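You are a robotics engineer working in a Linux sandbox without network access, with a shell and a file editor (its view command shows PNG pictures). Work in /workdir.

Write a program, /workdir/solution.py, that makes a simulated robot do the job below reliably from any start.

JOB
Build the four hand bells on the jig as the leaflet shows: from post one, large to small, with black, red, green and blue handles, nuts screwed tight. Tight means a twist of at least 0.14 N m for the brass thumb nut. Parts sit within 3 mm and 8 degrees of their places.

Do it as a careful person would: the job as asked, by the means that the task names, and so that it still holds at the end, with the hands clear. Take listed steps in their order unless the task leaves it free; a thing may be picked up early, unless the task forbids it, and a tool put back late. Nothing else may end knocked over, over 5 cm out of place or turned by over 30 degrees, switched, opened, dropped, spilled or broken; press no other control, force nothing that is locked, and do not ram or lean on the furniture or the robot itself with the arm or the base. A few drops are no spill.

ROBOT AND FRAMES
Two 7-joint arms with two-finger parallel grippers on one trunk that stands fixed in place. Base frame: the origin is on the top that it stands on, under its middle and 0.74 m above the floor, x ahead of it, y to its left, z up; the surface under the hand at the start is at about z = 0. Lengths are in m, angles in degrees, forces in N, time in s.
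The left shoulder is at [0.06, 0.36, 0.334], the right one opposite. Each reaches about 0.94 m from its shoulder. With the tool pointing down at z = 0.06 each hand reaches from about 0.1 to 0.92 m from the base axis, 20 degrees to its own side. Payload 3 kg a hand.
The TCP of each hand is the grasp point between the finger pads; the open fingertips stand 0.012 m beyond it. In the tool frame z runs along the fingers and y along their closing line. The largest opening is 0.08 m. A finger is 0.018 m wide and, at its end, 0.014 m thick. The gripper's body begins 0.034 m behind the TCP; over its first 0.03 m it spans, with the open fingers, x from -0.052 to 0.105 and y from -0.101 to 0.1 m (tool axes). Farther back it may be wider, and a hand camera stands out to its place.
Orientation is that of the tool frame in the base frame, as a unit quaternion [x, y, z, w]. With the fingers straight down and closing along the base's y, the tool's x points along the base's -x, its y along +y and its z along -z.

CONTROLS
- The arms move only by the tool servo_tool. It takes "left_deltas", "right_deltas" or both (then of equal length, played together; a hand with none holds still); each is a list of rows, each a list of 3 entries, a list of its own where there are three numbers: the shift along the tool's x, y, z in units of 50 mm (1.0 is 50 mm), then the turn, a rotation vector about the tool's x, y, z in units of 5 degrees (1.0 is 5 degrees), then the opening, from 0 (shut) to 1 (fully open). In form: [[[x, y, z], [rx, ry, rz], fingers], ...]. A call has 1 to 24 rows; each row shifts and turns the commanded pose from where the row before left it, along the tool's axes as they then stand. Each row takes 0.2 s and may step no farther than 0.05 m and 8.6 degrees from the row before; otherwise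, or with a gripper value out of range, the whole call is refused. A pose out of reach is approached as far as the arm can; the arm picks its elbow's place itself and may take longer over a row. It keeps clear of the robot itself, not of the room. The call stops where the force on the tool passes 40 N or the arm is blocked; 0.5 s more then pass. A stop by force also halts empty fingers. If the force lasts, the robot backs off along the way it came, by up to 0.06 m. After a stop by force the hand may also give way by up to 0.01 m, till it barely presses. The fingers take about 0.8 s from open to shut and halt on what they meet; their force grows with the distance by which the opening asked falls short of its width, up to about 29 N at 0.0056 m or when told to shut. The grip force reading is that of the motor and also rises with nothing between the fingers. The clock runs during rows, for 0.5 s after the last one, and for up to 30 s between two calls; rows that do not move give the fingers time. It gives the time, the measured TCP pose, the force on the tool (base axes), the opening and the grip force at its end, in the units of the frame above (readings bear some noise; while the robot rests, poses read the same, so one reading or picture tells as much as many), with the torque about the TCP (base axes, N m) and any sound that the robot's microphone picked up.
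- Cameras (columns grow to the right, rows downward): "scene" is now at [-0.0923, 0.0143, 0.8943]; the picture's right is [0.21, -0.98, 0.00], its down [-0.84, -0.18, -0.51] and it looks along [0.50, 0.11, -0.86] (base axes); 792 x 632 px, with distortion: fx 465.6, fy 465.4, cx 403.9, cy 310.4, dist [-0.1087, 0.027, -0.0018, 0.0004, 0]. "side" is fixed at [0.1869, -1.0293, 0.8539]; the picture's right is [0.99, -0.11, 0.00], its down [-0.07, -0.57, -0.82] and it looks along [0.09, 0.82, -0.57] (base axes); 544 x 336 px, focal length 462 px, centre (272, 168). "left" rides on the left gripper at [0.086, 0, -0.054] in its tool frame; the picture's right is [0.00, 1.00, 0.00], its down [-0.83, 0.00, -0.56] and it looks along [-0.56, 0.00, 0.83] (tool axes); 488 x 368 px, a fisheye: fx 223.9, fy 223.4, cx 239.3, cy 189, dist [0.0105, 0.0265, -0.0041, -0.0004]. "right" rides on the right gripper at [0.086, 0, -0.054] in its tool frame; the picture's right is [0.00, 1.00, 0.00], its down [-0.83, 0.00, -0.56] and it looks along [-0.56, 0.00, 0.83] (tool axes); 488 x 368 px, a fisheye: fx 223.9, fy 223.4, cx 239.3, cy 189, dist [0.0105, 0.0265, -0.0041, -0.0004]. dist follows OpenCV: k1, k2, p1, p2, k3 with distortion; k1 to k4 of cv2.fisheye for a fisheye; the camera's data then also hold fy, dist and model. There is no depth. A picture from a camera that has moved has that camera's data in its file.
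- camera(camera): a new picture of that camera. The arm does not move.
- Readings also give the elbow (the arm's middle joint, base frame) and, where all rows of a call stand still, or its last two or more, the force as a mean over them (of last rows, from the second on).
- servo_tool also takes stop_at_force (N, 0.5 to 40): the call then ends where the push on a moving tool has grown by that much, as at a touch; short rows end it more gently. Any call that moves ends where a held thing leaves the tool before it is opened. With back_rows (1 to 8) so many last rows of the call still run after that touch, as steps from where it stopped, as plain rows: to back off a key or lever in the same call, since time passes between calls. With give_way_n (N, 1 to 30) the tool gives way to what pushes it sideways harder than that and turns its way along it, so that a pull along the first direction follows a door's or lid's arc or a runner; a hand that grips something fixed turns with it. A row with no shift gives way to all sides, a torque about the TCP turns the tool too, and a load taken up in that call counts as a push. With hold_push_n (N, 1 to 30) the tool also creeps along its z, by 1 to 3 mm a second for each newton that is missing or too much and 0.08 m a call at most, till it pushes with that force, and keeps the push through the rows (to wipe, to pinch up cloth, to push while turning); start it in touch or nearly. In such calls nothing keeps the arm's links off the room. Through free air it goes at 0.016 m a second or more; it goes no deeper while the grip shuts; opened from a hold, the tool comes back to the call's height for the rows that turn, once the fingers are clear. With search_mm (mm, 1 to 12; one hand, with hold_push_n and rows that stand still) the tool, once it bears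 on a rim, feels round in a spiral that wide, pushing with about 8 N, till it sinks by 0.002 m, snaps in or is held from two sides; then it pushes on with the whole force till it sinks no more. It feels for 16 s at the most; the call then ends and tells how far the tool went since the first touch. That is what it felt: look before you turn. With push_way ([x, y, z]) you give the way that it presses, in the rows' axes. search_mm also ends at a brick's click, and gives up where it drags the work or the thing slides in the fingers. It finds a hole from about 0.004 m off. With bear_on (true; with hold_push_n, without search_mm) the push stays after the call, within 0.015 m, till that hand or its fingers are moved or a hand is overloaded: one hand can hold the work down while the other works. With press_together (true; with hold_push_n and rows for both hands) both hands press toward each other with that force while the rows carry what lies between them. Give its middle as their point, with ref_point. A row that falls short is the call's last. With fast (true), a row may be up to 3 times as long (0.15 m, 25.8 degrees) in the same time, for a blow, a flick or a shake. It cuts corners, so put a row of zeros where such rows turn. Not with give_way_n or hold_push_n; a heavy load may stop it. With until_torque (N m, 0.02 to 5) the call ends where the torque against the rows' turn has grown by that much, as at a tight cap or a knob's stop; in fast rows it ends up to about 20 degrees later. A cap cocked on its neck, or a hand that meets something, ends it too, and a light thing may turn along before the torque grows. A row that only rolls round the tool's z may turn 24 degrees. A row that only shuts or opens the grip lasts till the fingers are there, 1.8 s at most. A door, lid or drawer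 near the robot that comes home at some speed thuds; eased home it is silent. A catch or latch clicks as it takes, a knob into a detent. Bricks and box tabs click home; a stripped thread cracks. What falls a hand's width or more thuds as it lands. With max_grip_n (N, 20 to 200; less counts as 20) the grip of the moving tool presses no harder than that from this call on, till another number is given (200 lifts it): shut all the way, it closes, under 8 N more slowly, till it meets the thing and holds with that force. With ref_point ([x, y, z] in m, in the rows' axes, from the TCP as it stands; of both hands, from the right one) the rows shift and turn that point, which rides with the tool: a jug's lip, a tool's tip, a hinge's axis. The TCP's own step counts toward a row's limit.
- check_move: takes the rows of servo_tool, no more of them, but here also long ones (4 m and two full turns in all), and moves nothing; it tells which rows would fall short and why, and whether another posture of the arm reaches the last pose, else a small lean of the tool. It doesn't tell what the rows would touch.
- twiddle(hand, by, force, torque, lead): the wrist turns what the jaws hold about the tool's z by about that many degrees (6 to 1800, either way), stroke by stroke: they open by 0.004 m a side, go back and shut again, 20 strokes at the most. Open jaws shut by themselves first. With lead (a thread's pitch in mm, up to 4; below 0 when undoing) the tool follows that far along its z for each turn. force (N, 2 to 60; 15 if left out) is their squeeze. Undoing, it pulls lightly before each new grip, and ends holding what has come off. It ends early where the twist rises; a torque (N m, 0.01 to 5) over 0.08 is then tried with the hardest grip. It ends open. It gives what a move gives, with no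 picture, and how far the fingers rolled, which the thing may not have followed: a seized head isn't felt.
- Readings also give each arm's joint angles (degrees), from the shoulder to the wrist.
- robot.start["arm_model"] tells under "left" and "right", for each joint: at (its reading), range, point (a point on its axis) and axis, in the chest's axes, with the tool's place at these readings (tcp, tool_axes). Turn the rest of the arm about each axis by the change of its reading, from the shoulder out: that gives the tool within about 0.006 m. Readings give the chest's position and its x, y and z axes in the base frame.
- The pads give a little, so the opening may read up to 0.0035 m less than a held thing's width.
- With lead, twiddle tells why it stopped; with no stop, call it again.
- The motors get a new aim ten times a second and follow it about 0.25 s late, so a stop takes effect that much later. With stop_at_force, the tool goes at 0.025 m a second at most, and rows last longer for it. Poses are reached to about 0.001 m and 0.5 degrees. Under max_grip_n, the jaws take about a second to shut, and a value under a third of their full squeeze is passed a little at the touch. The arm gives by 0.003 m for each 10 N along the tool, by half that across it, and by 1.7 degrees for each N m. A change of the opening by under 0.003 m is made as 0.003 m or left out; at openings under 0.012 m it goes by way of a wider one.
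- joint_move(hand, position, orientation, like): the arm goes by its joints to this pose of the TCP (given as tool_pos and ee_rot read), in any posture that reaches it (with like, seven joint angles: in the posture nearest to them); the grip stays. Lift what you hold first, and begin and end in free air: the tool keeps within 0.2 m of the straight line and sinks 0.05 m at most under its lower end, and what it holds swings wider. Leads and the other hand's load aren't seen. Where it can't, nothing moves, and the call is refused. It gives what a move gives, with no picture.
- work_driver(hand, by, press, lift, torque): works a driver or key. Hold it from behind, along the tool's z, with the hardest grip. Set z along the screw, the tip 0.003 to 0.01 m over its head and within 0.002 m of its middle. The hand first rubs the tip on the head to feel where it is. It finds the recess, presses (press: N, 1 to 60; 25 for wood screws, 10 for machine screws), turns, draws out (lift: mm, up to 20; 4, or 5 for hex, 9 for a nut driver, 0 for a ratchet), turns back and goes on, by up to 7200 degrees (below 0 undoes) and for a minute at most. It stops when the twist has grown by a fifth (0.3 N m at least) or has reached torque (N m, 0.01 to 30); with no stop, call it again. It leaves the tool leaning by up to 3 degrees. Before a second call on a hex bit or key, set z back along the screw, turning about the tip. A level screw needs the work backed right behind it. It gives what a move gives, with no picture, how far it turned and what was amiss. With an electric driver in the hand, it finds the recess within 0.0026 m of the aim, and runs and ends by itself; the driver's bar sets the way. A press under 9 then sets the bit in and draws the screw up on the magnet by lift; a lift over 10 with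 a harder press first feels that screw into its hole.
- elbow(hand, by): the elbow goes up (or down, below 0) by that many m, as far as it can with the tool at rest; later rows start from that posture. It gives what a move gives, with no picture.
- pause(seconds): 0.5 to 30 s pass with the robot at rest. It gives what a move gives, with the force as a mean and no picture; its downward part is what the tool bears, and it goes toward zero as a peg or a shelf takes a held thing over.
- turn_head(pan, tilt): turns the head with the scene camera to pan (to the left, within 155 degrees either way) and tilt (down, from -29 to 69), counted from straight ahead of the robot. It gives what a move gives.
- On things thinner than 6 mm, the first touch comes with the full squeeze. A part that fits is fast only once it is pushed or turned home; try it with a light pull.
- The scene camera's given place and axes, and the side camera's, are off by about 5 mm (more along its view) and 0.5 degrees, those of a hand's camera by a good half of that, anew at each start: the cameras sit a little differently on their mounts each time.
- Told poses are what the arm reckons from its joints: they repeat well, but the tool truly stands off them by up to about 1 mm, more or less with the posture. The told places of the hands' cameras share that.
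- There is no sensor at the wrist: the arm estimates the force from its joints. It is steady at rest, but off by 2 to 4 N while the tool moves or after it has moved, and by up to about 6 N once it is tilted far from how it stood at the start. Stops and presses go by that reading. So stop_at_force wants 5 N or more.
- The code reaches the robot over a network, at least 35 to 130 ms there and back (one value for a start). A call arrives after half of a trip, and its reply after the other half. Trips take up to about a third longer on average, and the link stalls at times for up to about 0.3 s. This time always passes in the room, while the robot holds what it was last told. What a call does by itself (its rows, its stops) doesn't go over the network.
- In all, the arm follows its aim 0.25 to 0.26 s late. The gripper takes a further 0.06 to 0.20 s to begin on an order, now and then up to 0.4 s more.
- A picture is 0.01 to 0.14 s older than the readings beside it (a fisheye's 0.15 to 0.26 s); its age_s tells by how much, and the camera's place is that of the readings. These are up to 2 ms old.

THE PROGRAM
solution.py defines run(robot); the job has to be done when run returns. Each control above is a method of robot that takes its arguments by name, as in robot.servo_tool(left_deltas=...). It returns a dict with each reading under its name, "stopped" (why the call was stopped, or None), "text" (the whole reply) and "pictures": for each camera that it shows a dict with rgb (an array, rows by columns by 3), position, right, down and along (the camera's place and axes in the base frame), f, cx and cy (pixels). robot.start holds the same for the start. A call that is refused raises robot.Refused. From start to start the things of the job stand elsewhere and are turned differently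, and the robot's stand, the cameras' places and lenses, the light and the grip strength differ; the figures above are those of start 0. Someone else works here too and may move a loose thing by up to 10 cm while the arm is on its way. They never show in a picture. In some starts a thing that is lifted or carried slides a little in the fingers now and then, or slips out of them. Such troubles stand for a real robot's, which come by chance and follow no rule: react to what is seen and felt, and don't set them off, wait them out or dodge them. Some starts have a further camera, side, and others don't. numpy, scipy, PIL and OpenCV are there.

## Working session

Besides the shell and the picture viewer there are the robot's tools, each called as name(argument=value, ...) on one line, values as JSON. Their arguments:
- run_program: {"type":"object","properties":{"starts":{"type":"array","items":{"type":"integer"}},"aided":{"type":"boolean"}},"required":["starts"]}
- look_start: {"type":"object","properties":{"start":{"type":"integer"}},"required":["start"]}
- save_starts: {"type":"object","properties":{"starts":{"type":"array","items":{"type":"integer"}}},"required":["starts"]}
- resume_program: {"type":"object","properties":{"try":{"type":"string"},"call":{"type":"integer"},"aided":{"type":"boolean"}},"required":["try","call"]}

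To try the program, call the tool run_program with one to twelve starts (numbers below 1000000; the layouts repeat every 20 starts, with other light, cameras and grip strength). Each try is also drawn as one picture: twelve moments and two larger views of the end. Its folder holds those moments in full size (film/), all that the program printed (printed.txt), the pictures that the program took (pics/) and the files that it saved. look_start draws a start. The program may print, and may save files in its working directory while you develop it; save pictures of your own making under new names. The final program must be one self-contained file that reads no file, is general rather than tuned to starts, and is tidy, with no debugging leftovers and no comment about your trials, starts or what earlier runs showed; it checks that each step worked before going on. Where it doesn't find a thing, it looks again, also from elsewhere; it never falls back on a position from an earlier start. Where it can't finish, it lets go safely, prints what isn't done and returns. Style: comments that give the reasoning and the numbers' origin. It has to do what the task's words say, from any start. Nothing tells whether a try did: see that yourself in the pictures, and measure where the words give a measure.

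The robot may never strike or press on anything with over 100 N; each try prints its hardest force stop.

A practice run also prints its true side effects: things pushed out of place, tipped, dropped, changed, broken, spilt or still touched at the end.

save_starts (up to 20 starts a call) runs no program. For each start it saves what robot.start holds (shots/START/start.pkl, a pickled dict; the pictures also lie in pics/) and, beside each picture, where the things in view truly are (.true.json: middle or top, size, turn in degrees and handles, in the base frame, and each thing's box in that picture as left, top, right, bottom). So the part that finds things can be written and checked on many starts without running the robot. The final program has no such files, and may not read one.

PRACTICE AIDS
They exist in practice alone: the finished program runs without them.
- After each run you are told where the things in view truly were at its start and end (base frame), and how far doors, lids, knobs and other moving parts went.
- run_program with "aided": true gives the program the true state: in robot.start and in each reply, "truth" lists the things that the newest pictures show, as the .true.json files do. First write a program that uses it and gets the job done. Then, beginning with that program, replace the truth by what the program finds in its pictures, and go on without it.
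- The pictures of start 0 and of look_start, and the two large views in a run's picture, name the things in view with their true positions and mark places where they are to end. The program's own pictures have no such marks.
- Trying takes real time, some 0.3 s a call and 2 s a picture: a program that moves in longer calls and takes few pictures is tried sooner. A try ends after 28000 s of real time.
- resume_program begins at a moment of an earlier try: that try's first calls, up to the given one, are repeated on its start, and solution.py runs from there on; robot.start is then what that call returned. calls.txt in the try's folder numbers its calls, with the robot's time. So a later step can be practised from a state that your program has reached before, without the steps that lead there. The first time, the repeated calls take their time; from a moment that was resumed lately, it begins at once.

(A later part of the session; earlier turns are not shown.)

View /workdir/dev/a.png

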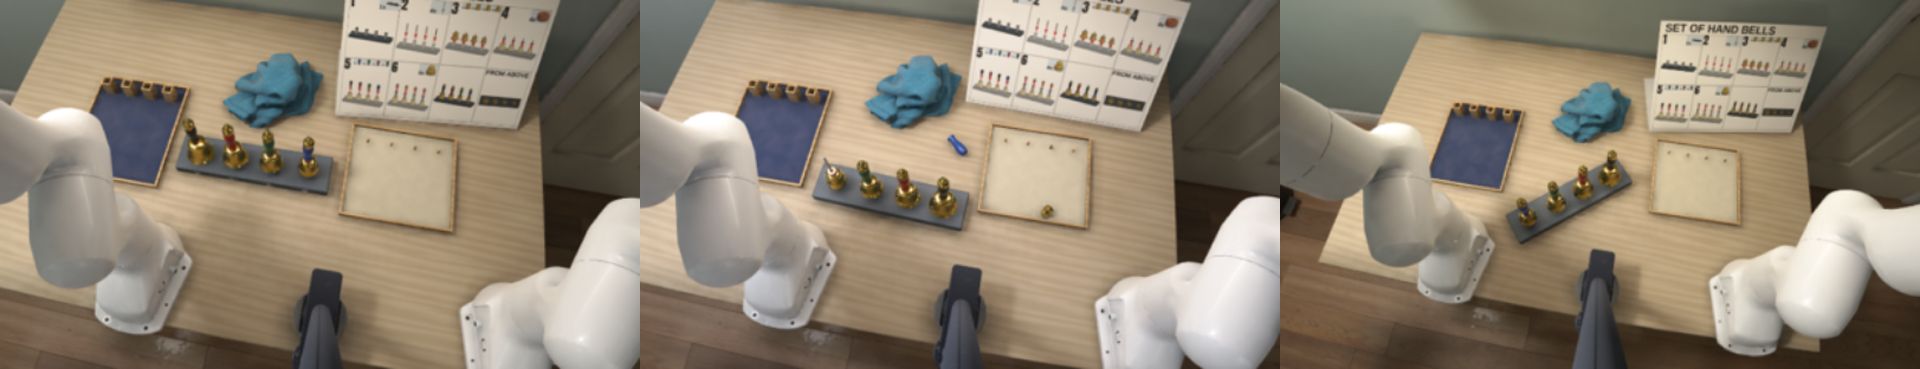

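```bash
cd /workdir/dev; ls; wc -l p*.py; cat mk.sh; cat ed.py; cat lg.sh; cat dbg.py; cat p1_core.py
```

```text
a.png
b.png
base0.py
base1.py
cam.py
dbg.py
ed.py
exp.sh
frames.pkl
kin.py
lg.sh
lib.py
mk.sh
old
p1_core.py
p2_fit.py
p3_shapes.py
p4_see.py
p5_plan.py
p6_bench.py
p7_job.py
sheet.py
show.py
survey_body.py
t.py
t2.py
t3.py
x.py
  340 p1_core.py
   82 p2_fit.py
  138 p3_shapes.py
  272 p4_see.py
  128 p5_plan.py
  164 p6_bench.py
  506 p7_job.py
 1630 total
#!/bin/bash
# usage: mk.sh [extra files]  -> builds ../solution.py from p[0-9]_*.py and the extras
cd /workdir/dev
( for p in p[0-9]_*.py "$@"; do cat $p; echo; echo; done ) > ../solution.py
python -m py_compile ../solution.py
def sub(f,a,b):
    s=open(f).read(); assert s.count(a)==1,(f,a,s.count(a)); open(f,'w').write(s.replace(a,b))
def cut(f,a,b,new):
    s=open(f).read(); assert s.count(a)==1,(f,a,s.count(a)); i=s.index(a); j=s.index(b,i) if b else len(s); open(f,'w').write(s[:i]+new+s[j:])
#!/bin/bash
# usage: lg.sh rundir -> the notable lines of its log
f=/workdir/runs/$1/log.txt
grep -a "PRINT\|HARD\|REFUSED\|SOUND\| None$\|drag\|set_down\|peck [1-9]\|cpu" $f | cut -c1-${2:-150}
grep -a STOP $f | grep -av "touch\|torque asked" | cut -c1-130
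grep -a -B1 "STOP twiddle" $f | grep -a "twiddle [0-9]" | cut -c1-60 | tr '\n' ';'; echo
# ---- development only
import json as _json
_LOG=[]
def _f(x):
    if isinstance(x,Part): return f"{x.shape.name}@{_f(x.base)}"+("" if x.axis[2]>0.999 else f"ax{bearing(x.axis):.0f}/{math.degrees(math.acos(x.axis[2])):.0f}")
    if isinstance(x,Grip): return f"<{x.side[0]} {_f(x.point)} y{x.yaw:.0f} p{x.pitch:.0f} o{(x.opening-x.width)*1e3:.0f} m{x.merit:.0f}>"
    if isinstance(x,np.ndarray): return "("+",".join(f"{v*1e3:.1f}" for v in x.ravel())+")"
    if isinstance(x,(float,np.floating)): return f"{x:.4f}"
    return str(x)
_N=[0,0]
def log(*a):
    with open('log.txt','a') as f: f.write(f"c{_N[0]} p{_N[1]} "+" ".join(_f(x) for x in a)+"\n")
class _Spy:
    def __init__(s,r): s.r=r;s.start=r.start;s.Refused=r.Refused
    def __getattr__(s,n):
        def f(**k):
            try: out=getattr(s.r,n)(**k);_N[0]+=1
            except s.Refused as e: log('REFUSED',n,np.array(k.get('position',[0.])),str(e)[:90]);raise
            if n=='camera':_N[1]+=1
            hp=out.get('hardest press of base, trunk or arm so far')
            if hp and hp!=_LOG[-1:] and [hp]!=_LOG[-1:]: _LOG.append(hp);log('HARD',n,hp,k.get('position'));_print('HARD PRESS',hp)
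            if out.get('stopped'): log('STOP',n,out['stopped'][:110].replace('the force on the tool changed by as much as was asked; the commanded pose now','touch')[:70])
            if 'sound' in out.get('text','').lower() or 'heard' in out.get('text','').lower(): log('SOUND',[l for l in out['text'].split('\n') if 'sound' in l.lower() or 'heard' in l.lower()])
            if n=='camera' and out.get('truth'):
                with open('truth.jsonl','a') as g: g.write(_json.dumps([_N[1],out['truth']])+'\n')
            return out
        return f
_print=print
def print(*a): log('PRINT',*a);_print(*a)
_cal=Bench.calibrate
def _cal2(self,c):
    _cal(self,c);log('mounts',_json.dumps({s:a.mount.tolist() for s,a in self.arms.items()}))
Bench.calibrate=_cal2
_st=Bench.stock
def _st2(self,c,*a):
    _st(self,c,*a);log('stock',self.trays[c].centre,round(self.trays[c].yaw,1),*self.loose[c])
Bench.stock=_st2
_rj=Bench.read_jig
def _rj2(self):
    _rj(self);log('jig',self.jig.centre,self.jig.yaw)
Bench.read_jig=_rj2
_run=run
def run(robot):
    t=time.process_time()
    try:_run(_Spy(robot))
    finally: log('cpu',time.process_time()-t)
"""Builds four hand bells on their jig: rods, cups, ferrules, handles and nuts, as the leaflet shows.

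Lengths are in metres and angles in degrees, in the base frame unless a comment says otherwise.
"""
import math
import time
from dataclasses import dataclass, replace
from functools import cache, cached_property
from itertools import product

import cv2
import numpy as np
from scipy import ndimage
from scipy.optimize import least_squares, linear_sum_assignment
from scipy.spatial.transform import Rotation

MM = 0.001
UP = np.array([0.0, 0.0, 1.0])


class Trouble(Exception):
    """A step did not work out; the caller looks again and retries, or gives the step up."""


class Missing(Trouble):
    """A search of the whole table found no part that a hand can take."""


# ---------------------------------------------------------------------------------- geometry

def unit(v):
    return v / np.linalg.norm(v, axis=-1, keepdims=True)


def heading(yaw):
    """The level unit vector at this angle from the base's x."""
    return np.array([math.cos(math.radians(yaw)), math.sin(math.radians(yaw)), 0.0])


def bearing(v):
    return math.degrees(math.atan2(v[1], v[0]))


def wrap(angle, period=360.0):
    return (angle + period / 2) % period - period / 2


def at(point, z):
    return np.array([point[0], point[1], z])


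def apart(a, b):
    """Distance as seen from above."""
    return math.hypot(a[0] - b[0], a[1] - b[1])


def hand_axes(yaw, pitch=0.0):
    """Tool axes (columns). At pitch 0 the fingers point down and the hand's camera faces `yaw`;
    a positive pitch turns the hand about its closing line so that the camera rises."""
    return Rotation.from_euler("yz", [pitch, yaw], degrees=True).as_matrix() @ np.diag([-1.0, 1.0, -1.0])


# -------------------------------------------------------------------------------- kinematics

# Link lengths and joint ranges as robot.start["arm_model"] lays them out.
UPPER_ARM, FOREARM, KNEE, WRIST_OFFSET, HAND_LENGTH = 0.316, 0.384, 0.0825, 0.088, 0.207
SHOULDER = {"left": np.array([0.06, 0.36, 0.334]), "right": np.array([0.06, -0.36, 0.334])}
# The fourth joint is kept above 45: the arm is straight, and can pull no more, at 27.
JOINT_LOW = np.array([-164, -99, -164, 45, -164, -33, -209])
JOINT_HIGH = np.array([164, 99, 164, 174, 164, 179, 119])


def angle_about(a, b, axis):
    return np.degrees(np.arctan2((np.cross(a, b) * axis).sum(-1), (a * b).sum(-1)))


def postures(side, point, axes):
    """Joint angles (rows) that reach a tool pose. The last joint is swept; it fixes the wrist's
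    centre, the triangle shoulder-elbow-wrist gives the elbow, and the joint axes give the rest."""
    mirror = 1 if side == "right" else -1
    q7 = np.tile(np.arange(JOINT_LOW[6], JOINT_HIGH[6], 3.0), 2)
    branch = np.repeat([1, -1], len(q7) // 2)
    roll = np.radians(q7 * mirror)[:, None]
    offset = -np.cos(roll) * axes[:, 0] + np.sin(roll) * axes[:, 1]
    axis6 = np.cross(offset, axes[:, 2])
    span = point - HAND_LENGTH * axes[:, 2] - WRIST_OFFSET * offset - SHOULDER[side]
    length, along = np.linalg.norm(span, axis=1), unit(span)
    upper, fore = math.hypot(UPPER_ARM, KNEE), math.hypot(FOREARM, KNEE)
    with np.errstate(invalid="ignore", divide="ignore"):
        inner = np.arccos((upper ** 2 + fore ** 2 - length ** 2) / (2 * upper * fore))
        q4 = np.pi - inner + math.atan2(KNEE, UPPER_ARM) + math.atan2(KNEE, FOREARM)
        slant = np.arcsin(upper * np.sin(inner) / length) + math.atan2(KNEE, FOREARM)
        share = (along * axis6).sum(1)
        across = unit(axis6 - share[:, None] * along)
        cosine = -share / np.sqrt(1 - share ** 2) / np.tan(slant)
        swing = cosine[:, None] * across + (branch * np.sqrt(1 - cosine ** 2))[:, None] * np.cross(along, across)
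    axis5 = np.cos(slant)[:, None] * along + np.sin(slant)[:, None] * swing
    axis4 = np.cross(along, swing)
    axis3 = np.cos(slant - q4)[:, None] * along + np.sin(slant - q4)[:, None] * swing
    q5, q6 = angle_about(axis4, axis6, axis5), angle_about(axis5, axes[:, 2], axis6)
    found = []
    for lean in (1, -1):
        q1 = np.arctan2(lean * axis3[:, 1], lean * axis3[:, 0])
        q2 = lean * np.arccos(np.clip(axis3[:, 2], -1, 1))
        q3 = angle_about(np.c_[-np.sin(q1), np.cos(q1), 0 * q1], axis4, axis3)
        found.append(np.c_[mirror * np.degrees(q1), np.degrees(q2), mirror * q3, np.degrees(q4), mirror * q5, q6, q7])
    found = np.vstack(found)
    return found[np.isfinite(found).all(1)]


def best_posture(side, point, axes):
    """The easiest elbow-up posture for a pose and its ease (higher is better), or (None, -inf)."""
    q = postures(side, point, axes)
    # A degree of the elbow's range is worth more travel of the hand than one of any other joint.
    room = (np.minimum(q - JOINT_LOW, JOINT_HIGH - q) * [1, 1, 1, 2.5, 1, 1, 1]).min(1)
    usable = (room > 8) & (abs(q[:, 2]) < 60) & (abs(q[:, 4]) < 75)
    if not usable.any():
        return None, -math.inf
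    ease = np.where(usable, np.minimum(room, 40) - 0.25 * abs(q[:, 2]) - 0.1 * abs(q[:, 4]), -math.inf)
    return q[ease.argmax()], ease.max()


# ------------------------------------------------------------------------------------ cameras

CAMERA_IN_TOOL = np.array([0.086, 0.0, -0.054])
CAMERA_AXES = np.array([[0, 1, 0], [-0.826, 0, -0.5636], [-0.5636, 0, 0.826]])  # right, down, along


class View:
    """A picture with its camera. `mount` corrects the told camera pose: a shift and a rotation
    vector (radians), both in the camera's own axes."""

    def __init__(self, picture, mount=np.zeros(6)):
        self.picture = picture
        self.rgb = np.asarray(picture["rgb"], np.float32)
        told = Rotation.from_matrix([picture["right"], picture["down"], picture["along"]]).as_matrix()
        self.axes = Rotation.from_rotvec(mount[3:]).as_matrix().T @ told
        self.eye = np.asarray(picture["position"], float) + mount[:3] @ told
        self.focal = np.array([picture["f"], picture.get("fy", picture["f"])])
        self.centre = np.array([picture["cx"], picture["cy"]])
        self.dist = np.asarray(picture.get("dist", np.zeros(5)), float)
        self.fisheye = picture.get("model") == "fisheye"
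        self.likenesses = {}

    def pixels(self, points):
        """Picture coordinates of points (any array with 3 in its last axis)."""
        c = (np.asarray(points) - self.eye) @ self.axes.T
        k = self.dist
        if self.fisheye:
            radius = np.hypot(c[..., 0], c[..., 1]) + 1e-12
            angle = np.arctan2(radius, c[..., 2])
            a2 = angle * angle
            scale = angle * (1 + a2 * (k[0] + a2 * (k[1] + a2 * (k[2] + a2 * k[3])))) / radius
            flat = c[..., :2] * scale[..., None]
        else:
            x, y = (np.clip(c[..., i] / np.maximum(c[..., 2], 1e-6), -2, 2) for i in (0, 1))
            r2 = x * x + y * y
            scale = 1 + r2 * (k[0] + r2 * (k[1] + r2 * k[4]))
            flat = np.stack([x * scale + 2 * k[2] * x * y + k[3] * (r2 + 2 * x * x),
                             y * scale + 2 * k[3] * x * y + k[2] * (r2 + 2 * y * y)], -1)
        return flat * self.focal + self.centre

    def sample(self, image, points):
        """Values of a picture-sized image at 3D points; 0 outside the picture."""
        uv = self.pixels(points).astype(np.float32)
        rows = uv.reshape(-1, uv.shape[-2], 2)
        values = cv2.remap(image, rows[..., 0], rows[..., 1], cv2.INTER_LINEAR)
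        return values.reshape(uv.shape[:-1] + image.shape[2:])

    @cached_property
    def clear(self):
        """1 where the picture shows the room: for a hand, inside the lens's circle and off the gripper."""
        rows, columns = np.indices(self.rgb.shape[:2])
        across, down = (columns - self.centre[0]) / self.focal[0], (rows - self.centre[1]) / self.focal[1]
        if not self.fisheye:
            return np.ones(rows.shape, np.float32)
        return ((np.hypot(across, down) < 1.03) & (down < np.where(abs(across) < 0.28, 0.52, 0.19))).astype(np.float32)

    @cached_property
    def tint(self):
        """Log red/green, log blue/green and log brightness, each relative to the table's wood.
        The wood is taken from the warmer of the bright pixels, which undoes the camera's cast."""
        logs = np.log(cv2.GaussianBlur(self.rgb, (0, 0), 0.7) + 8)
        tint = np.dstack([logs[..., 0] - logs[..., 1], logs[..., 2] - logs[..., 1], logs.mean(2)])
        pixels = tint[::2, ::2][self.clear[::2, ::2] > 0]
        pixels = pixels[pixels[:, 2] > np.quantile(pixels[:, 2], 0.45)]
        warmth = pixels[:, 0] - pixels[:, 1]
        low, high = np.quantile(warmth, [0.7, 0.92])
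        return tint - np.median(pixels[(warmth >= low) & (warmth <= high)], 0)

    @cached_property
    def slopes(self):
        """Change of each colour per pixel along the rows and columns, relative to the light there."""
        light = cv2.GaussianBlur(self.rgb.mean(2), (0, 0), 6)[..., None] + 15
        smooth = cv2.GaussianBlur(self.rgb, (0, 0), 0.7)
        return [cv2.Scharr(smooth, -1, *order) / 32 / light for order in ((1, 0), (0, 1))]


# --------------------------------------------------------------------------------------- arms

FULL_OPENING = 0.08
# At this height a held rod's clapper passes over the finished bells (0.17), and the wrist, which
# ends 0.29 behind the TCP, passes under the wall shelf and its lamp (0.63).
TRAVEL_Z = 0.27
TRAVEL_X = 0.5  # a swing stays this near, clear of the leaflet's top and of the wall
STILL = [0.0, 0.0, 0.0]


class Arm:
    """One arm. Rows of servo_tool add up on the commanded pose, so that pose is kept here as
    `point` and `axes`; `reached` is what the arm tells."""

    def __init__(self, robot, side):
        self.robot, self.side = robot, side
        self.reply = robot.start
        self.opening = self.reading("finger_gap")
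        self.mount = np.zeros(6)
        self.parked = False
        self.take_stock()

    def reading(self, name):
        return self.reply[f"{self.side}_{name}"]

    @property
    def reached(self):
        return np.array(self.reading("tool_pos"), float)

    def take_stock(self):
        self.point, self.axes = self.reached, Rotation.from_quat(self.reading("ee_rot")).as_matrix()

    def rows_to(self, point, axes, step):
        """Equal rows from the commanded pose to a new one (a row may turn 8.6 degrees at most)."""
        turn = Rotation.from_matrix(self.axes.T @ axes).as_rotvec()
        count = max(1, math.ceil(np.linalg.norm(point - self.point) / step), math.ceil(np.degrees(np.linalg.norm(turn)) / 8))
        grip = min(1.0, self.opening / FULL_OPENING)
        rows = []
        for i in range(count):
            frame = self.axes @ Rotation.from_rotvec(turn * i / count).as_matrix()
            shift = frame.T @ (point - self.point) / count
            rows.append([(shift / 0.05).tolist(), (np.degrees(turn / count) / 5).tolist(), grip])
        return rows

    def play(self, rows, **options):
        self.reply = self.robot.servo_tool(**{f"{self.side}_deltas": rows}, **options)
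        return self.reply["stopped"]

    def glide(self, point=None, axes=None, step=0.04, **options):
        """Moves the tool along a straight line. Returns whether a stop cut the move short."""
        point = self.point if point is None else np.asarray(point, float)
        axes = self.axes if axes is None else axes
        rows = self.rows_to(point, axes, step)
        stopped = any(self.play(rows[first:first + 24], **options) for first in range(0, len(rows), 24))
        if stopped:
            # The commanded pose stays on the line, about where the tool has come to.
            way = point - self.point
            point = self.point + way * ((self.reached - self.point) @ way) / (way @ way + 1e-12)
        self.take_stock()
        if np.linalg.norm(self.point - point) < 4 * MM and np.abs(self.axes - axes).max() < 0.03:
            self.point, self.axes = point, axes
        elif not stopped:
            raise Trouble(f"the {self.side} arm fell short of {np.round(point, 3)}")
        return stopped

    def move(self, point=None, axes=None):
        """A move that should meet nothing."""
        if self.glide(point, axes):
            raise Trouble(f"the {self.side} arm was stopped: {self.reply['stopped']}")

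    def centre_on(self, point):
        """Goes to a point, then takes out what friction has left of the sideways error."""
        self.move(point)
        miss = at(point - self.reached, 0)
        if np.linalg.norm(miss) > 0.4 * MM:
            self.move(self.point + miss)

    def lower_to(self, z, step=5 * MM):
        """Goes down gently. Returns whether the hand got there before it met something. The force
        reading is off by up to 4 N on the move, so a touch has to be twice that."""
        return not self.glide(at(self.point, z), step=step, stop_at_force=8)

    def set_fingers(self, opening):
        self.opening = opening
        self.play([[STILL, STILL, min(1.0, opening / FULL_OPENING)]])
        return self.reading("finger_gap")

    def pose_at(self, angles):
        """The tool's point and axes at these joint angles."""
        model = self.robot.start["arm_model"][self.side]
        point, axes = np.array(model["tcp"]), np.transpose(model["tool_axes"])
        for pivot, axis, turn in reversed(list(zip(model["point"], model["axis"], angles - model["at"]))):
            rotation = Rotation.from_rotvec(np.radians(turn) * np.array(axis)).as_matrix()
            point, axes = pivot + rotation @ (point - pivot), rotation @ axes
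        return point + self.robot.start["chest position"], axes

    def swing(self, point, axes, posture):
        """One move by the joints. Returns False if the robot refuses it."""
        try:
            self.reply = self.robot.joint_move(hand=self.side, position=point.tolist(), like=posture.tolist(),
                                               orientation=Rotation.from_matrix(axes).as_quat().tolist())
        except self.robot.Refused:
            return False
        self.point, self.axes = point, axes
        if self.reply["stopped"]:
            self.take_stock()
            raise Trouble(f"the {self.side} arm was stopped: {self.reply['stopped']}")
        return True

    def rise(self):
        if abs(self.point[2] - TRAVEL_Z) > MM:
            self.move(at(self.point, TRAVEL_Z))

    def go(self, point, axes):
        """Goes to a pose by way of the travel height, in the best posture for it. A long move by the
        joints bulges up and outward, so it is cut into short ones whose ends are drawn back in."""
        high = at(point, TRAVEL_Z)
        posture = best_posture(self.side, high, axes)[0]
        if posture is None:
            raise Trouble(f"the {self.side} arm cannot reach {np.round(point, 3)}")
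        self.rise()
        first = np.array(self.reading("joint angles"))
        count = math.ceil((abs(posture - first) / [45, 25, 45, 25, 45, 30, 360]).max())
        for angles in np.linspace(first, posture, count + 1)[1:-1]:
            (x, y, _), between = self.pose_at(angles)
            self.swing(np.array([min(x, TRAVEL_X), y, TRAVEL_Z]), between, angles)
        if not self.swing(high, axes, posture):
            raise Trouble(f"the {self.side} arm finds no way to {np.round(point, 3)}")
        self.move(point)

    def look(self):
        # A fisheye's picture is up to 0.26 s old, so the arm has to have been at rest that long.
        time.sleep(0.4)
        return View(self.robot.camera(camera=self.side)["pictures"][self.side], self.mount)


def viewpoint(target, distance, yaw, lean, pitch):
    """Tool pose that puts the hand's camera `distance` from a target, seeing it toward `yaw`
    at `lean` from straight down."""
    axes = hand_axes(yaw, pitch)
    sight = math.sin(math.radians(lean)) * heading(yaw) - math.cos(math.radians(lean)) * UP
    return target - distance * sight - axes @ CAMERA_IN_TOOL, axes
```

```bash
cd /workdir/dev; cat p2_fit.py p3_shapes.py
```

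```text
# ------------------------------------------------------------------- fitting outlines to edges

def level_grid(centre, half, pitch):
    """Points of a level square grid; its columns run along the base's x, its rows along y."""
    steps = np.arange(-round(half / pitch), round(half / pitch) + 1) * pitch
    return centre + np.stack([*np.meshgrid(steps, steps), np.zeros((len(steps), len(steps)))], -1)


def polygon(corners, spacing=1 * MM):
    """An outline (points and their tangents) along a closed polygon."""
    points, tangents = [], []
    for start, end in zip(corners, np.roll(corners, -1, 0)):
        count = max(1, round(np.linalg.norm(end - start) / spacing))
        points.append(start + np.outer((np.arange(count) + 0.5) / count, end - start))
        tangents.append(np.tile(unit(end - start), (count, 1)))
    return np.vstack(points), np.vstack(tangents)


def rectangle(centre, yaw, length, width, spacing=1 * MM):
    corners = [(-1, -1), (1, -1), (1, 1), (-1, 1)]
    return polygon(np.array([centre + (a * length * heading(yaw) + b * width * heading(yaw + 90)) / 2
                             for a, b in corners]), spacing)


def circle(centre, radius, count=48):
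    angle = np.linspace(0, 2 * np.pi, count, endpoint=False)
    ring = np.c_[np.cos(angle), np.sin(angle), 0 * angle]
    return centre + radius * ring, np.cross(UP, ring)


def joined(*outlines):
    return tuple(np.vstack(column) for column in zip(*outlines))


def edge_strength(view, outline, shifts):
    """For each shift of an outline: how sharply the picture changes across it, from 0 to 1."""
    points, tangents = outline
    along = unit(view.pixels(points + 0.1 * MM * tangents) - view.pixels(points))
    moved = points + shifts[:, None]
    slope_x, slope_y = (view.sample(slopes, moved) for slopes in view.slopes)
    across = slope_x * along[:, 1:] - slope_y * along[:, :1]
    # Saturating, so that a highlight's edge counts no more than a plain one.
    return np.tanh(np.linalg.norm(across, axis=2) / 0.3).mean(1)


def fit_shift(pairs, reach, plane=np.eye(3)[:2]):
    """The shift within `plane` that lays outlines best on the edges of their views, and the
    strength of those edges. `pairs` holds (view, outline)."""
    best = np.zeros(3)
    for half, pitch in ((reach, 0.5 * MM), (0.5 * MM, 0.1 * MM)):
        shifts = best + level_grid(np.zeros(3), half, pitch).reshape(-1, 3)[:, :2] @ plane
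        strength = np.mean([edge_strength(view, outline, shifts) for view, outline in pairs], 0)
        best = shifts[strength.argmax()]
    return best, strength.max()


# The outline of a dark pad of the open gripper as the hand's camera sees it, in tool axes.
PAD = np.array([[8.8, 49.0, 9.4], [8.8, 39.6, 9.4], [-8.8, 40.1, 9.4],
                [-8.8, 40.1, -5.8], [-8.8, 48.3, -6.1], [8.8, 48.7, -5.8]]) * MM


def fit_mount(views):
    """Finds the error of a hand camera's told pose from where it sees the two open pads. That
    makes it right at the TCP, where it matters. Also returns how clear the pads' edges were."""
    # The mean of several pictures keeps the pads and washes out what lies behind them.
    picture = dict(views[-1].picture, rgb=np.mean([view.rgb for view in views], 0))
    told = View(picture)
    axes = told.axes.T @ CAMERA_AXES
    outlines = [polygon(told.eye + (PAD * [1, side, 1] - CAMERA_IN_TOOL) @ axes.T) for side in (-1, 1)]
    middles = np.array([points.mean(0) for points, _ in outlines])
    likely_error = np.array([2 * MM, 2 * MM, 5 * MM, 0.004, 0.004, 0.004])  # from the cameras' data
    mount = np.zeros(6)
    for reach in (10 * MM, 2 * MM, 1 * MM):
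        view = View(picture, mount)
        shifts, strengths = zip(*(fit_shift([(view, outline)], reach, axes.T[1:]) for outline in outlines))
        seen = view.pixels(middles + shifts)

        def misses(x):
            return np.r_[(View(picture, x * likely_error).pixels(middles) - seen).ravel() / 0.1, x]

        mount = least_squares(misses, np.zeros(6)).x * likely_error
    return mount, min(strengths)
# ---------------------------------------------------------------------------------- the parts

class Shape:
    """A turned part. `profile` lists (height, radius) in mm; `rings` the circles on it that show
    from above, such as its bore."""

    def __init__(self, name, colour, profile, rings=()):
        self.name, self.colour = name, colour
        self.profile = np.array(profile, float) * MM
        self.rings = np.array(rings, float).reshape(-1, 2) * MM
        self.height, self.radius = self.profile.max(0)

    def radius_at(self, height):
        return np.interp(height, *self.profile.T)

    def outline(self, view, base):
        """The edges that a camera sees of the part standing on `base`. Seen from the camera,
        level circles stay circles on a level plane, so the silhouette is the rim of their union."""
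        heights = np.union1d(self.profile[:, 0], np.arange(0, self.height, 1.5 * MM))
        radii = self.radius_at(heights)
        points, tangents = joined(*(circle(base + h * UP, r, 60) for h, r in zip(heights, radii)))
        drop = view.eye[2] - base[2] - heights
        flat = (points - view.eye)[:, :2] / (view.eye[2] - points[:, 2:])
        centres = (base - view.eye)[:2] / drop[:, None]
        depth = (radii / drop - np.linalg.norm(flat[:, None] - centres, axis=2)).max(1) * drop.mean()
        rim = np.flatnonzero(depth < 0.02 * MM)
        # Keep one point for each millimetre of the rim.
        rim = rim[np.unique((flat[rim] * drop.mean() / MM).round(), axis=0, return_index=True)[1]]
        return joined((points[rim], tangents[rim]), *(circle(base + h * UP, r, 40) for h, r in self.rings))


def cup_shape(name, height, mouth, waist):
    profile = [(0, mouth), (2, mouth - 0.5), (0.18 * height, 0.45 * waist + 0.55 * mouth), (0.4 * height, waist + 0.5),
               (0.86 * height, waist), (0.92 * height, 0.8 * waist), (0.97 * height, 0.5 * waist), (height, 2.6)]
    return Shape(name, "brass", profile, [(height, 2.6)])


CUPS = [cup_shape(f"{size} cup", 49 - 4 * i, 29.25 - 2.65 * i, 19.8 - 1.0 * i)
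        for i, size in enumerate(("largest", "large", "small", "smallest"))]
FERRULE = Shape("ferrule", "copper", [(0, 8.9), (10, 8.9)], [(10, 8.9), (10, 3)])
HANDLES = [Shape(f"{colour} handle", colour, [(0, 8.7), (3, 8.7), (12, 6.8), (20, 7.5), (30, 9.6), (40, 10.3), (47, 10), (52, 9)], [(52, 3)])
           for colour in ("black", "red", "green", "blue")]
NUT = Shape("nut", "brass", [(0, 10.4), (11, 10.4), (11.1, 5), (14, 6.3), (17, 7), (20, 6.3), (22.5, 4.3), (25, 1)])
# The rod from its collar up; its square shank and its clapper hang 35 mm under the collar.
ROD = Shape("rod", None, [(0, 10.5), (2, 10.5), (2.1, 2.5), (75.5, 2.5), (77, 1.2)], [(2, 10.5)])
ROD_HANG = 0.035


def shaft_outline(view, tip, length):
    """The edges of the last stretch of a standing rod, up to its rounded tip."""
    shaft = Shape("shaft", None, [(0, 2.5), (length / MM - 1.5, 2.5), (length / MM, 1.2)])
    return shaft.outline(view, tip - length * UP)


@dataclass(eq=False)
class Part:
    """A part somewhere: `base` is the middle of its lower face and `axis` points to its top."""
    shape: Shape
    base: np.ndarray
    axis: np.ndarray

    @property
    def upright(self):
        return self.axis[2] > 0.9

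    @property
    def middle(self):
        return self.base + self.axis * self.shape.height / 2

    @property
    def top(self):
        return self.base + self.axis * self.shape.height

    def seen_from(self, point, axes):
        """The same part in the axes of a tool at this pose."""
        return Part(self.shape, axes.T @ (self.base - point), axes.T @ self.axis)

    def carried(self, point, axes):
        """Undoes seen_from."""
        return Part(self.shape, point + axes @ self.base, axes @ self.axis)

    def hoops(self):
        """Points on the part's surface: one circle for each entry of its profile."""
        across = unit(np.cross(self.axis, [0.3, 0.5, 0.8]))
        ring = circle(np.zeros(3), 1, 24)[0] @ [across, np.cross(self.axis, across), self.axis]
        return np.array([self.base + height * self.axis + radius * ring for height, radius in self.shape.profile])


@dataclass
class Frame:
    """A rectangular thing on the table; its length runs toward `yaw`."""
    centre: np.ndarray
    yaw: float
    length: float
    width: float

    def point(self, along, across, z):
        return at(self.centre + along * heading(self.yaw) + across * heading(self.yaw + 90), z)

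    def holds(self, point, margin=0.0):
        offset = point - self.centre
        return ((abs(offset @ heading(self.yaw)) < self.length / 2 + margin)
                & (abs(offset @ heading(self.yaw + 90)) < self.width / 2 + margin))

    def outline(self, z, inset=0.0):
        return rectangle(at(self.centre, z), self.yaw, self.length - 2 * inset, self.width - 2 * inset, 4 * MM)

    def reversed(self):
        return replace(self, yaw=self.yaw + 180)


# Sizes of the fixtures, measured in pictures. A tray's length runs toward its pegs or rod holders.
JIG_SIZE, PLATE_TOP, POST_TOP = (0.33, 0.084), 0.022, 0.070
POST_SPACING, POST_WIDTH, SOCKET_WIDTH = 0.078, 0.018, 0.0135
CUP_TRAY_SIZE, SMALL_TRAY_SIZE = (0.257, 0.218), (0.220, 0.234)
TRAY_FLOOR, RIM_TOP, RIM_WIDTH = 0.006, 0.0145, 0.005
HOLDERS, HOLDER_TOP, HOLDER_WIDTH = [(0.095, (i - 1.5) * 0.05) for i in range(4)], 0.046, 0.024
PEGS, PEG_TOP = [(0.068, (i - 1.5) * 0.051) for i in range(4)], 0.021
LEAFLET_SLOPE, LEAFLET_TOP = 1.25, 0.23
STAND_FRONT = 0.1  # how far ahead the foot of the head's pole reaches


def post_top(jig, index):
    """The jig's length runs from post one (index 0) to post four."""
    return jig.point((index - 1.5) * POST_SPACING, 0, POST_TOP)


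def post_outline(jig, index):
    return joined(*(rectangle(post_top(jig, index), jig.yaw, side, side) for side in (POST_WIDTH, SOCKET_WIDTH)))


def jig_outline(jig):
    return joined(jig.outline(PLATE_TOP), *(post_outline(jig, index) for index in range(4)))


def tray_outline(tray):
    """The edges of the rim's shaded inner wall; its outer edge is wood on wood and hardly shows."""
    return joined(tray.outline(RIM_TOP, RIM_WIDTH), tray.outline(TRAY_FLOOR, RIM_WIDTH))
```

```bash
cd /workdir/dev; cat p4_see.py
```

```text
# ------------------------------------------------------------------------------ finding things

CLUTTER_CELL = 0.02
SEARCH_HALF = 0.2  # parts are looked for this far around the middle of an overview


def ramp(values, low, high):
    return np.clip((values - low) / (high - low), 0, 1)


def likeness(view, colour):
    """How much each pixel looks like a material, from 0 to 1. The bounds lie midway between the
    material's tint (see View.tint) and that of whatever on the table looks most like it."""
    if colour not in view.likenesses:
        red, blue, light = np.moveaxis(view.tint, 2, 0)

        def close_to(red_there, blue_there, reach):
            return ramp(np.hypot(red - red_there, blue - blue_there), reach, reach / 2)

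        rule = {
            "wood": lambda: ramp(red - blue, -0.09, -0.03) * ramp(abs(red), 0.3, 0.2),
            "jig": lambda: close_to(-0.17, 0.25, 0.13) * ramp(light, -1.0, -0.8),
            "felt": lambda: close_to(-0.22, 0.5, 0.25),
            "card": lambda: close_to(-0.06, 0.055, 0.07),
            "brass": lambda: ramp(-blue - 0.8 * abs(red - 0.02), 0.08, 0.24),
            "copper": lambda: ramp(red + 0.5 * np.minimum(blue + 0.1, 0), 0.12, 0.22) * ramp(red, 0.55, 0.45),
            "black": lambda: ramp(light, -0.6, -0.95) * close_to(-0.07, 0.1, 0.22),
            "red": lambda: ramp(red, 0.35, 0.5),
            "green": lambda: ramp(-red, 0.22, 0.36) * ramp(-blue, -0.1, 0),
            "blue": lambda: ramp(blue, 0.3, 0.45) * ramp(-red, 0.05, 0.15),
        }[colour]
        view.likenesses[colour] = (rule() * view.clear).astype(np.float32)
    return view.likenesses[colour]


def find_frame(view, colour, size, z, around, reach):
    """The rectangle that has the most of a colour inside and wood around it, or None. The bar is
    low, since the robot's own shoulder can hide half of a tray from the head."""
    pitch = 4 * MM
    grid = level_grid(at(around, z), reach + 0.2, pitch)
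    coloured, wooden = (view.sample(likeness(view, name), grid) for name in (colour, "wood"))
    coloured *= grid[..., 0] > STAND_FRONT
    offsets = level_grid(np.zeros(3), 0.2, pitch)
    best, frame = 0.2, None
    for yaw in range(-90, 90, 2):
        beyond = np.maximum(abs(offsets @ heading(yaw)) - size[0] / 2, abs(offsets @ heading(yaw + 90)) - size[1] / 2)
        inside, outside = (cv2.matchTemplate(image, np.float32(mask / mask.sum()), cv2.TM_CCORR) for image, mask in (
            (coloured, beyond < -RIM_WIDTH), (1 + wooden - coloured, (beyond > -RIM_WIDTH) & (beyond < 0.012))))
        _, score, _, (column, row) = cv2.minMaxLoc(inside * outside)
        if score > best:
            best, frame = score, Frame(at(grid[row + len(offsets) // 2, column + len(offsets) // 2], 0), yaw, *size)
    return frame


def refit_frame(views, frame, outline, reach):
    """Moves and turns a frame till its outline lies on the edges. Also returns their strength."""
    for turns, pitch, reach in ((np.arange(-4, 4.1, 1), 1.5 * MM, reach), (np.arange(-0.6, 0.61, 0.2), 0.5 * MM, 1.5 * MM)):
        shifts = level_grid(np.zeros(3), reach, pitch).reshape(-1, 3)
        strength = np.array([np.mean([edge_strength(view, outline(replace(frame, yaw=frame.yaw + turn)), shifts)
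                                      for view in views], 0) for turn in turns])
        turn, shift = np.unravel_index(strength.argmax(), strength.shape)
        frame = replace(frame, centre=frame.centre + shifts[shift], yaw=frame.yaw + turns[turn])
    return frame, strength.max()


def digit_contrast(view, jig):
    """How much the four places of the digits stand out on the long side of the jig that faces a view."""
    side = np.sign((view.eye - jig.centre) @ heading(jig.yaw + 90))

    def light(along):
        spots = [jig.point(along + a * MM, side * jig.width / 2, z * MM) for a in range(-4, 5) for z in range(5, 15)]
        return view.sample(view.tint[..., 2].copy(), np.array(spots)).mean()

    places = (np.arange(4) - 1.5) * POST_SPACING
    return np.median([light(place) - (light(place - 0.015) + light(place + 0.015)) / 2 for place in places])


def find_tray(views, colour, size, fittings, around):
    """A tray near a place, with its length toward the end that has the fittings, and the strength
    of its edges."""
    roughs = [rough for view in views if (rough := find_frame(view, colour, size, TRAY_FLOOR, around, 0.15))]
    if not roughs:
        return None, 0.0
    # The trays are nearly square, so only the edges tell their length from their width.
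    tray, strength = max((refit_frame(views, replace(rough, yaw=rough.yaw + turn), tray_outline, 9 * MM)
                          for rough in roughs for turn in (0, 90)), key=lambda result: result[1])

    def floor_showing(frame):
        spots = np.array([circle(frame.point(*place, TRAY_FLOOR + 4 * MM), 1.5 * MM, 8)[0] for place in fittings])
        return np.median(np.mean([view.sample(likeness(view, colour), spots) for view in views], (0, 2)))

    return min(tray, tray.reversed(), key=floor_showing), strength


def find_clutter(view, fixtures):
    """Cells of the table (middle and height) that are covered by something large, such as the
    leaflet. One picture tells no heights, so each is taken to rise steeply from its near edge."""
    pitch = 4 * MM
    # Nearer than x = 0.38 the robot's own arms fill the head's picture.
    grid = level_grid(np.array([0.38 + 0.8, 0.15, 0]), 0.8, pitch)[:, :round(0.4 / pitch)]
    covered = view.sample(view.clear - np.maximum(likeness(view, "wood"), likeness(view, "card")), grid) > 0.5
    for fixture in fixtures:
        covered &= ~fixture.holds(grid, 0.015)
    covered = cv2.morphologyEx(np.uint8(covered), cv2.MORPH_CLOSE, disc(3))
    covered = cv2.morphologyEx(covered, cv2.MORPH_OPEN, disc(0.05 / pitch)) > 0
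    step = round(CLUTTER_CELL / pitch)
    heights = np.minimum(LEAFLET_SLOPE * (np.cumsum(covered, 1) * pitch + CLUTTER_CELL), LEAFLET_TOP)
    chosen = covered[::step, ::step]
    return np.c_[grid[::step, ::step][chosen][:, :2], heights[::step, ::step][chosen]]


def fit_standing(views, shape, base, reach):
    """A part standing near `base`, and the strength of its edges."""
    shift, strength = fit_shift([(view, shape.outline(view, base)) for view in views], reach)
    return Part(shape, base + shift, UP), strength


def silhouette(part, eye, origin, half, pitch):
    """The part's mask on the level grid around `origin`, as cast from a camera's place."""
    hoops = part.hoops()
    flat = eye + (hoops - eye) * (eye[2] - origin[2]) / (eye[2] - hoops[..., 2:])
    cells = ((flat - origin)[..., :2] / pitch + half) * 16
    mask = np.zeros((2 * half + 1, 2 * half + 1), np.uint8)
    for pair in zip(cells, cells[1:]):
        cv2.fillConvexPoly(mask, cv2.convexHull(np.vstack(pair).round().astype(np.int32)), 1, shift=4)
    return mask.astype(np.float32)


def lying(shape, middle, floor, yaw):
    """A part on its side. A cup rests on its mouth and shoulder, any other on its widest hoop."""
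    dip = math.atan2(shape.radius - shape.radius_at(0.86 * shape.height), 0.86 * shape.height) if shape in CUPS else 0
    axis = math.cos(dip) * heading(yaw) - math.sin(dip) * UP
    return Part(shape, at(middle - axis * shape.height / 2, floor + shape.radius * math.cos(dip)), axis)


def disc(diameter):
    size = 2 * round(diameter / 2) + 1
    return cv2.getStructuringElement(cv2.MORPH_ELLIPSE, (size, size))


def colour_map(view, colour, grid):
    """A colour's likeness on a level grid, with gaps of up to 6 mm (highlights, bores) filled in."""
    pitch = grid[0, 1, 0] - grid[0, 0, 0]
    return cv2.morphologyEx(view.sample(likeness(view, colour), grid), cv2.MORPH_CLOSE, disc(6 * MM / pitch))


def match_colour(views, parts, reach):
    """Of several poses of a part, each shifted by up to `reach`, the one whose silhouettes best
    cover its colour in the views. Also returns the fit: the colour's share inside them less that
    in a 3 mm band around them, so 1 at best."""
    shape = parts[0].shape
    pitch = 1 * MM if shape.height > 0.03 else 0.5 * MM
    half, slack = round(1.1 * max(shape.height, 2 * shape.radius) / pitch), round(reach / pitch)
    origin = parts[0].middle
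    grid = level_grid(origin, (half + slack) * pitch, pitch)
    # Pixels that the gripper hides count as half coloured.
    maps = [colour_map(view, shape.colour, grid) + (1 - view.sample(view.clear, grid)) / 2 for view in views]
    results = []
    for part in parts:
        fits = 0
        for view, coloured in zip(views, maps):
            inside = silhouette(part, view.eye, origin, half, pitch)
            band = cv2.dilate(inside, disc(6 * MM / pitch)) - inside
            fits += cv2.matchTemplate(coloured, inside / inside.sum() - band / band.sum(), cv2.TM_CCORR) / len(views)
        _, fit, _, (column, row) = cv2.minMaxLoc(fits)
        results.append((replace(part, base=part.base + np.array([column - slack, row - slack, 0]) * pitch), fit))
    return max(results, key=lambda result: result[1])


def fit_pose(views, shape, spot, floor):
    """The way of standing or lying near a spot that fits the part's colour best, and that fit."""
    poses = [Part(shape, at(spot, floor), UP)] + [lying(shape, spot, floor, yaw) for yaw in range(0, 360, 20)]
    part, fit = match_colour(views, poses, 10 * MM)
    if part.upright:
        return part, fit
    return match_colour(views, [lying(shape, part.middle, floor, bearing(part.axis) + turn) for turn in range(-15, 16, 3)], 3 * MM)


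def peaks(score, grid, least, spacing):
    """The points of a grid where a score peaks, the highest first."""
    top = (score > least) & (score == ndimage.maximum_filter(score, round(spacing / (grid[0, 1, 0] - grid[0, 0, 0]))))
    return grid[top][np.argsort(-score[top])][:24]


def colour_spots(views, shape, z, centre):
    """Places where the views agree on about as much of a part's colour as the part has."""
    pitch = 1.5 * MM
    grid = level_grid(at(centre, z), SEARCH_HALF, pitch)
    amount = sum(colour_map(view, shape.colour, grid) for view in views)
    amount /= np.maximum(1, sum(view.sample(view.clear, grid) for view in views))
    # A surround that has the colour too marks something larger than the part.
    near, around = (cv2.GaussianBlur(amount, (0, 0), share * shape.radius / pitch) for share in (0.6, 2))
    return peaks(near - around, grid, 0.25, 2 * shape.radius)


def bore_spots(views, z, centre):
    """Places where the views agree on a dark hole in a lighter ring. That finds a standing
    ferrule even where its top mirrors the lamp and shows no colour."""
    grid = level_grid(at(centre, z), SEARCH_HALF, 1 * MM)
    depths = []
    for view in views:
        light = cv2.GaussianBlur(view.sample(view.tint[..., 2].copy(), grid), (0, 0), 1)
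        ring = np.zeros((13, 13), np.uint8)
        cv2.circle(ring, (6, 6), 6, 1)
        depths.append(np.where(view.sample(view.clear, grid) > 0.5, cv2.erode(light, ring) - light, np.nan))
    return peaks(np.nan_to_num(np.fmin.reduce(depths)), grid, 0.08, 0.016)


def find_parts(views, shapes, centre, floor_under):
    """The loose parts of these shapes around a place, the clearest first. `floor_under` gives the
    height that a part would rest at, or None where no loose part can be."""
    found = []

    def places(spots):
        return [at(spot, floor_under(spot)) for spot in spots if floor_under(spot) is not None]

    cups = [shape for shape in CUPS if shape in shapes]
    if cups:
        # A cup's skirt mirrors the felt, so only its dome has colour, and only edges tell its size.
        spots = places(colour_spots(views, cups[-1], 0.035, centre))
        fits = [[fit_standing(views, shape, spot, 7 * MM) for shape in cups] for spot in spots]
        strengths = np.array([[strength for _, strength in row] for row in fits]).reshape(-1, len(cups))
        for row, column in zip(*linear_sum_assignment(-strengths)):
            part, fit = fits[row][column]
            found.append((part, fit) if fit > 0.5 else fit_pose(views, part.shape, spots[row], spots[row][2]))
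    if FERRULE in shapes:
        for spot in places(bore_spots(views, 0.014, centre)):
            part, strength = fit_standing(views, FERRULE, spot, 3 * MM)
            top = circle(part.base + FERRULE.height * UP, 6 * MM)[0]
            # Handles have a bore too, and a nut's knurls can look like one.
            if max(np.mean([view.sample(likeness(view, other.colour), top) for view in views]) for other in (NUT, *HANDLES)) < 0.25:
                found.append((part, strength + 0.05))
    for shape in (NUT, *HANDLES, FERRULE):
        for z in ((0.015, 0.045) if shape in HANDLES else (0.015,)) if shape in shapes else ():
            for spot in places(colour_spots(views, shape, z, centre)):
                if shape is not FERRULE or all(apart(spot, part.middle) > 0.012 or fit < 0.45 for part, fit in found):
                    found.append(fit_pose(views, shape, spot, spot[2]))
    parts = []
    for part, fit in sorted(found, key=lambda result: -result[1]):
        overlaps = any(apart(part.middle, other.middle) < 0.8 * (part.shape.radius + other.shape.radius) for other in parts)
        surplus = part.shape in HANDLES and any(other.shape is part.shape for other in parts)
        if fit > 0.45 and not overlaps and not surplus and floor_under(part.middle) is not None:
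            parts.append(part)
    return parts


def socket_covered(views, top):
    """Whether a rod's collar covers the socket of a post or holder. An empty socket has under a
    quarter of the table's brightness, and a collar over a half."""
    light = np.mean([view.sample(view.tint[..., 2].copy(), circle(top, 3 * MM, 12)[0]) for view in views])
    log("socket", light)
    return light > math.log(0.38)


def find_rods(views, tray):
    """The rods that stand in the tray's holders."""
    rods = [fit_standing(views, ROD, tray.point(*place, HOLDER_TOP), 4 * MM)[0] for place in HOLDERS]
    return [rod for rod in rods if socket_covered(views, rod.base)
            and fit_shift([(view, shaft_outline(view, rod.top, 0.05)) for view in views], 1 * MM)[1] > 0.22]


def recognise(view, part, reach):
    """The standing part as a close view shows it, up to `reach` from where it is expected, or None."""
    seen, strength = fit_standing([view], part.shape, part.base, reach)
    if part.shape is ROD:
        log("recognise", part, seen, strength)
        return seen if socket_covered([view], seen.base) and strength > 0.25 else None
    crown = seen.base + 0.8 * part.shape.height * UP
    share = view.sample(likeness(view, part.shape.colour), level_grid(crown, 0.5 * part.shape.radius, 1 * MM)).mean()
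    log("recognise", part, seen, strength, share)
    # Bright metal may mirror away its colour, but then its edges are sharp.
    return seen if strength > 0.3 and (share > 0.25 or (part.shape is FERRULE and strength > 0.6)) else None
```

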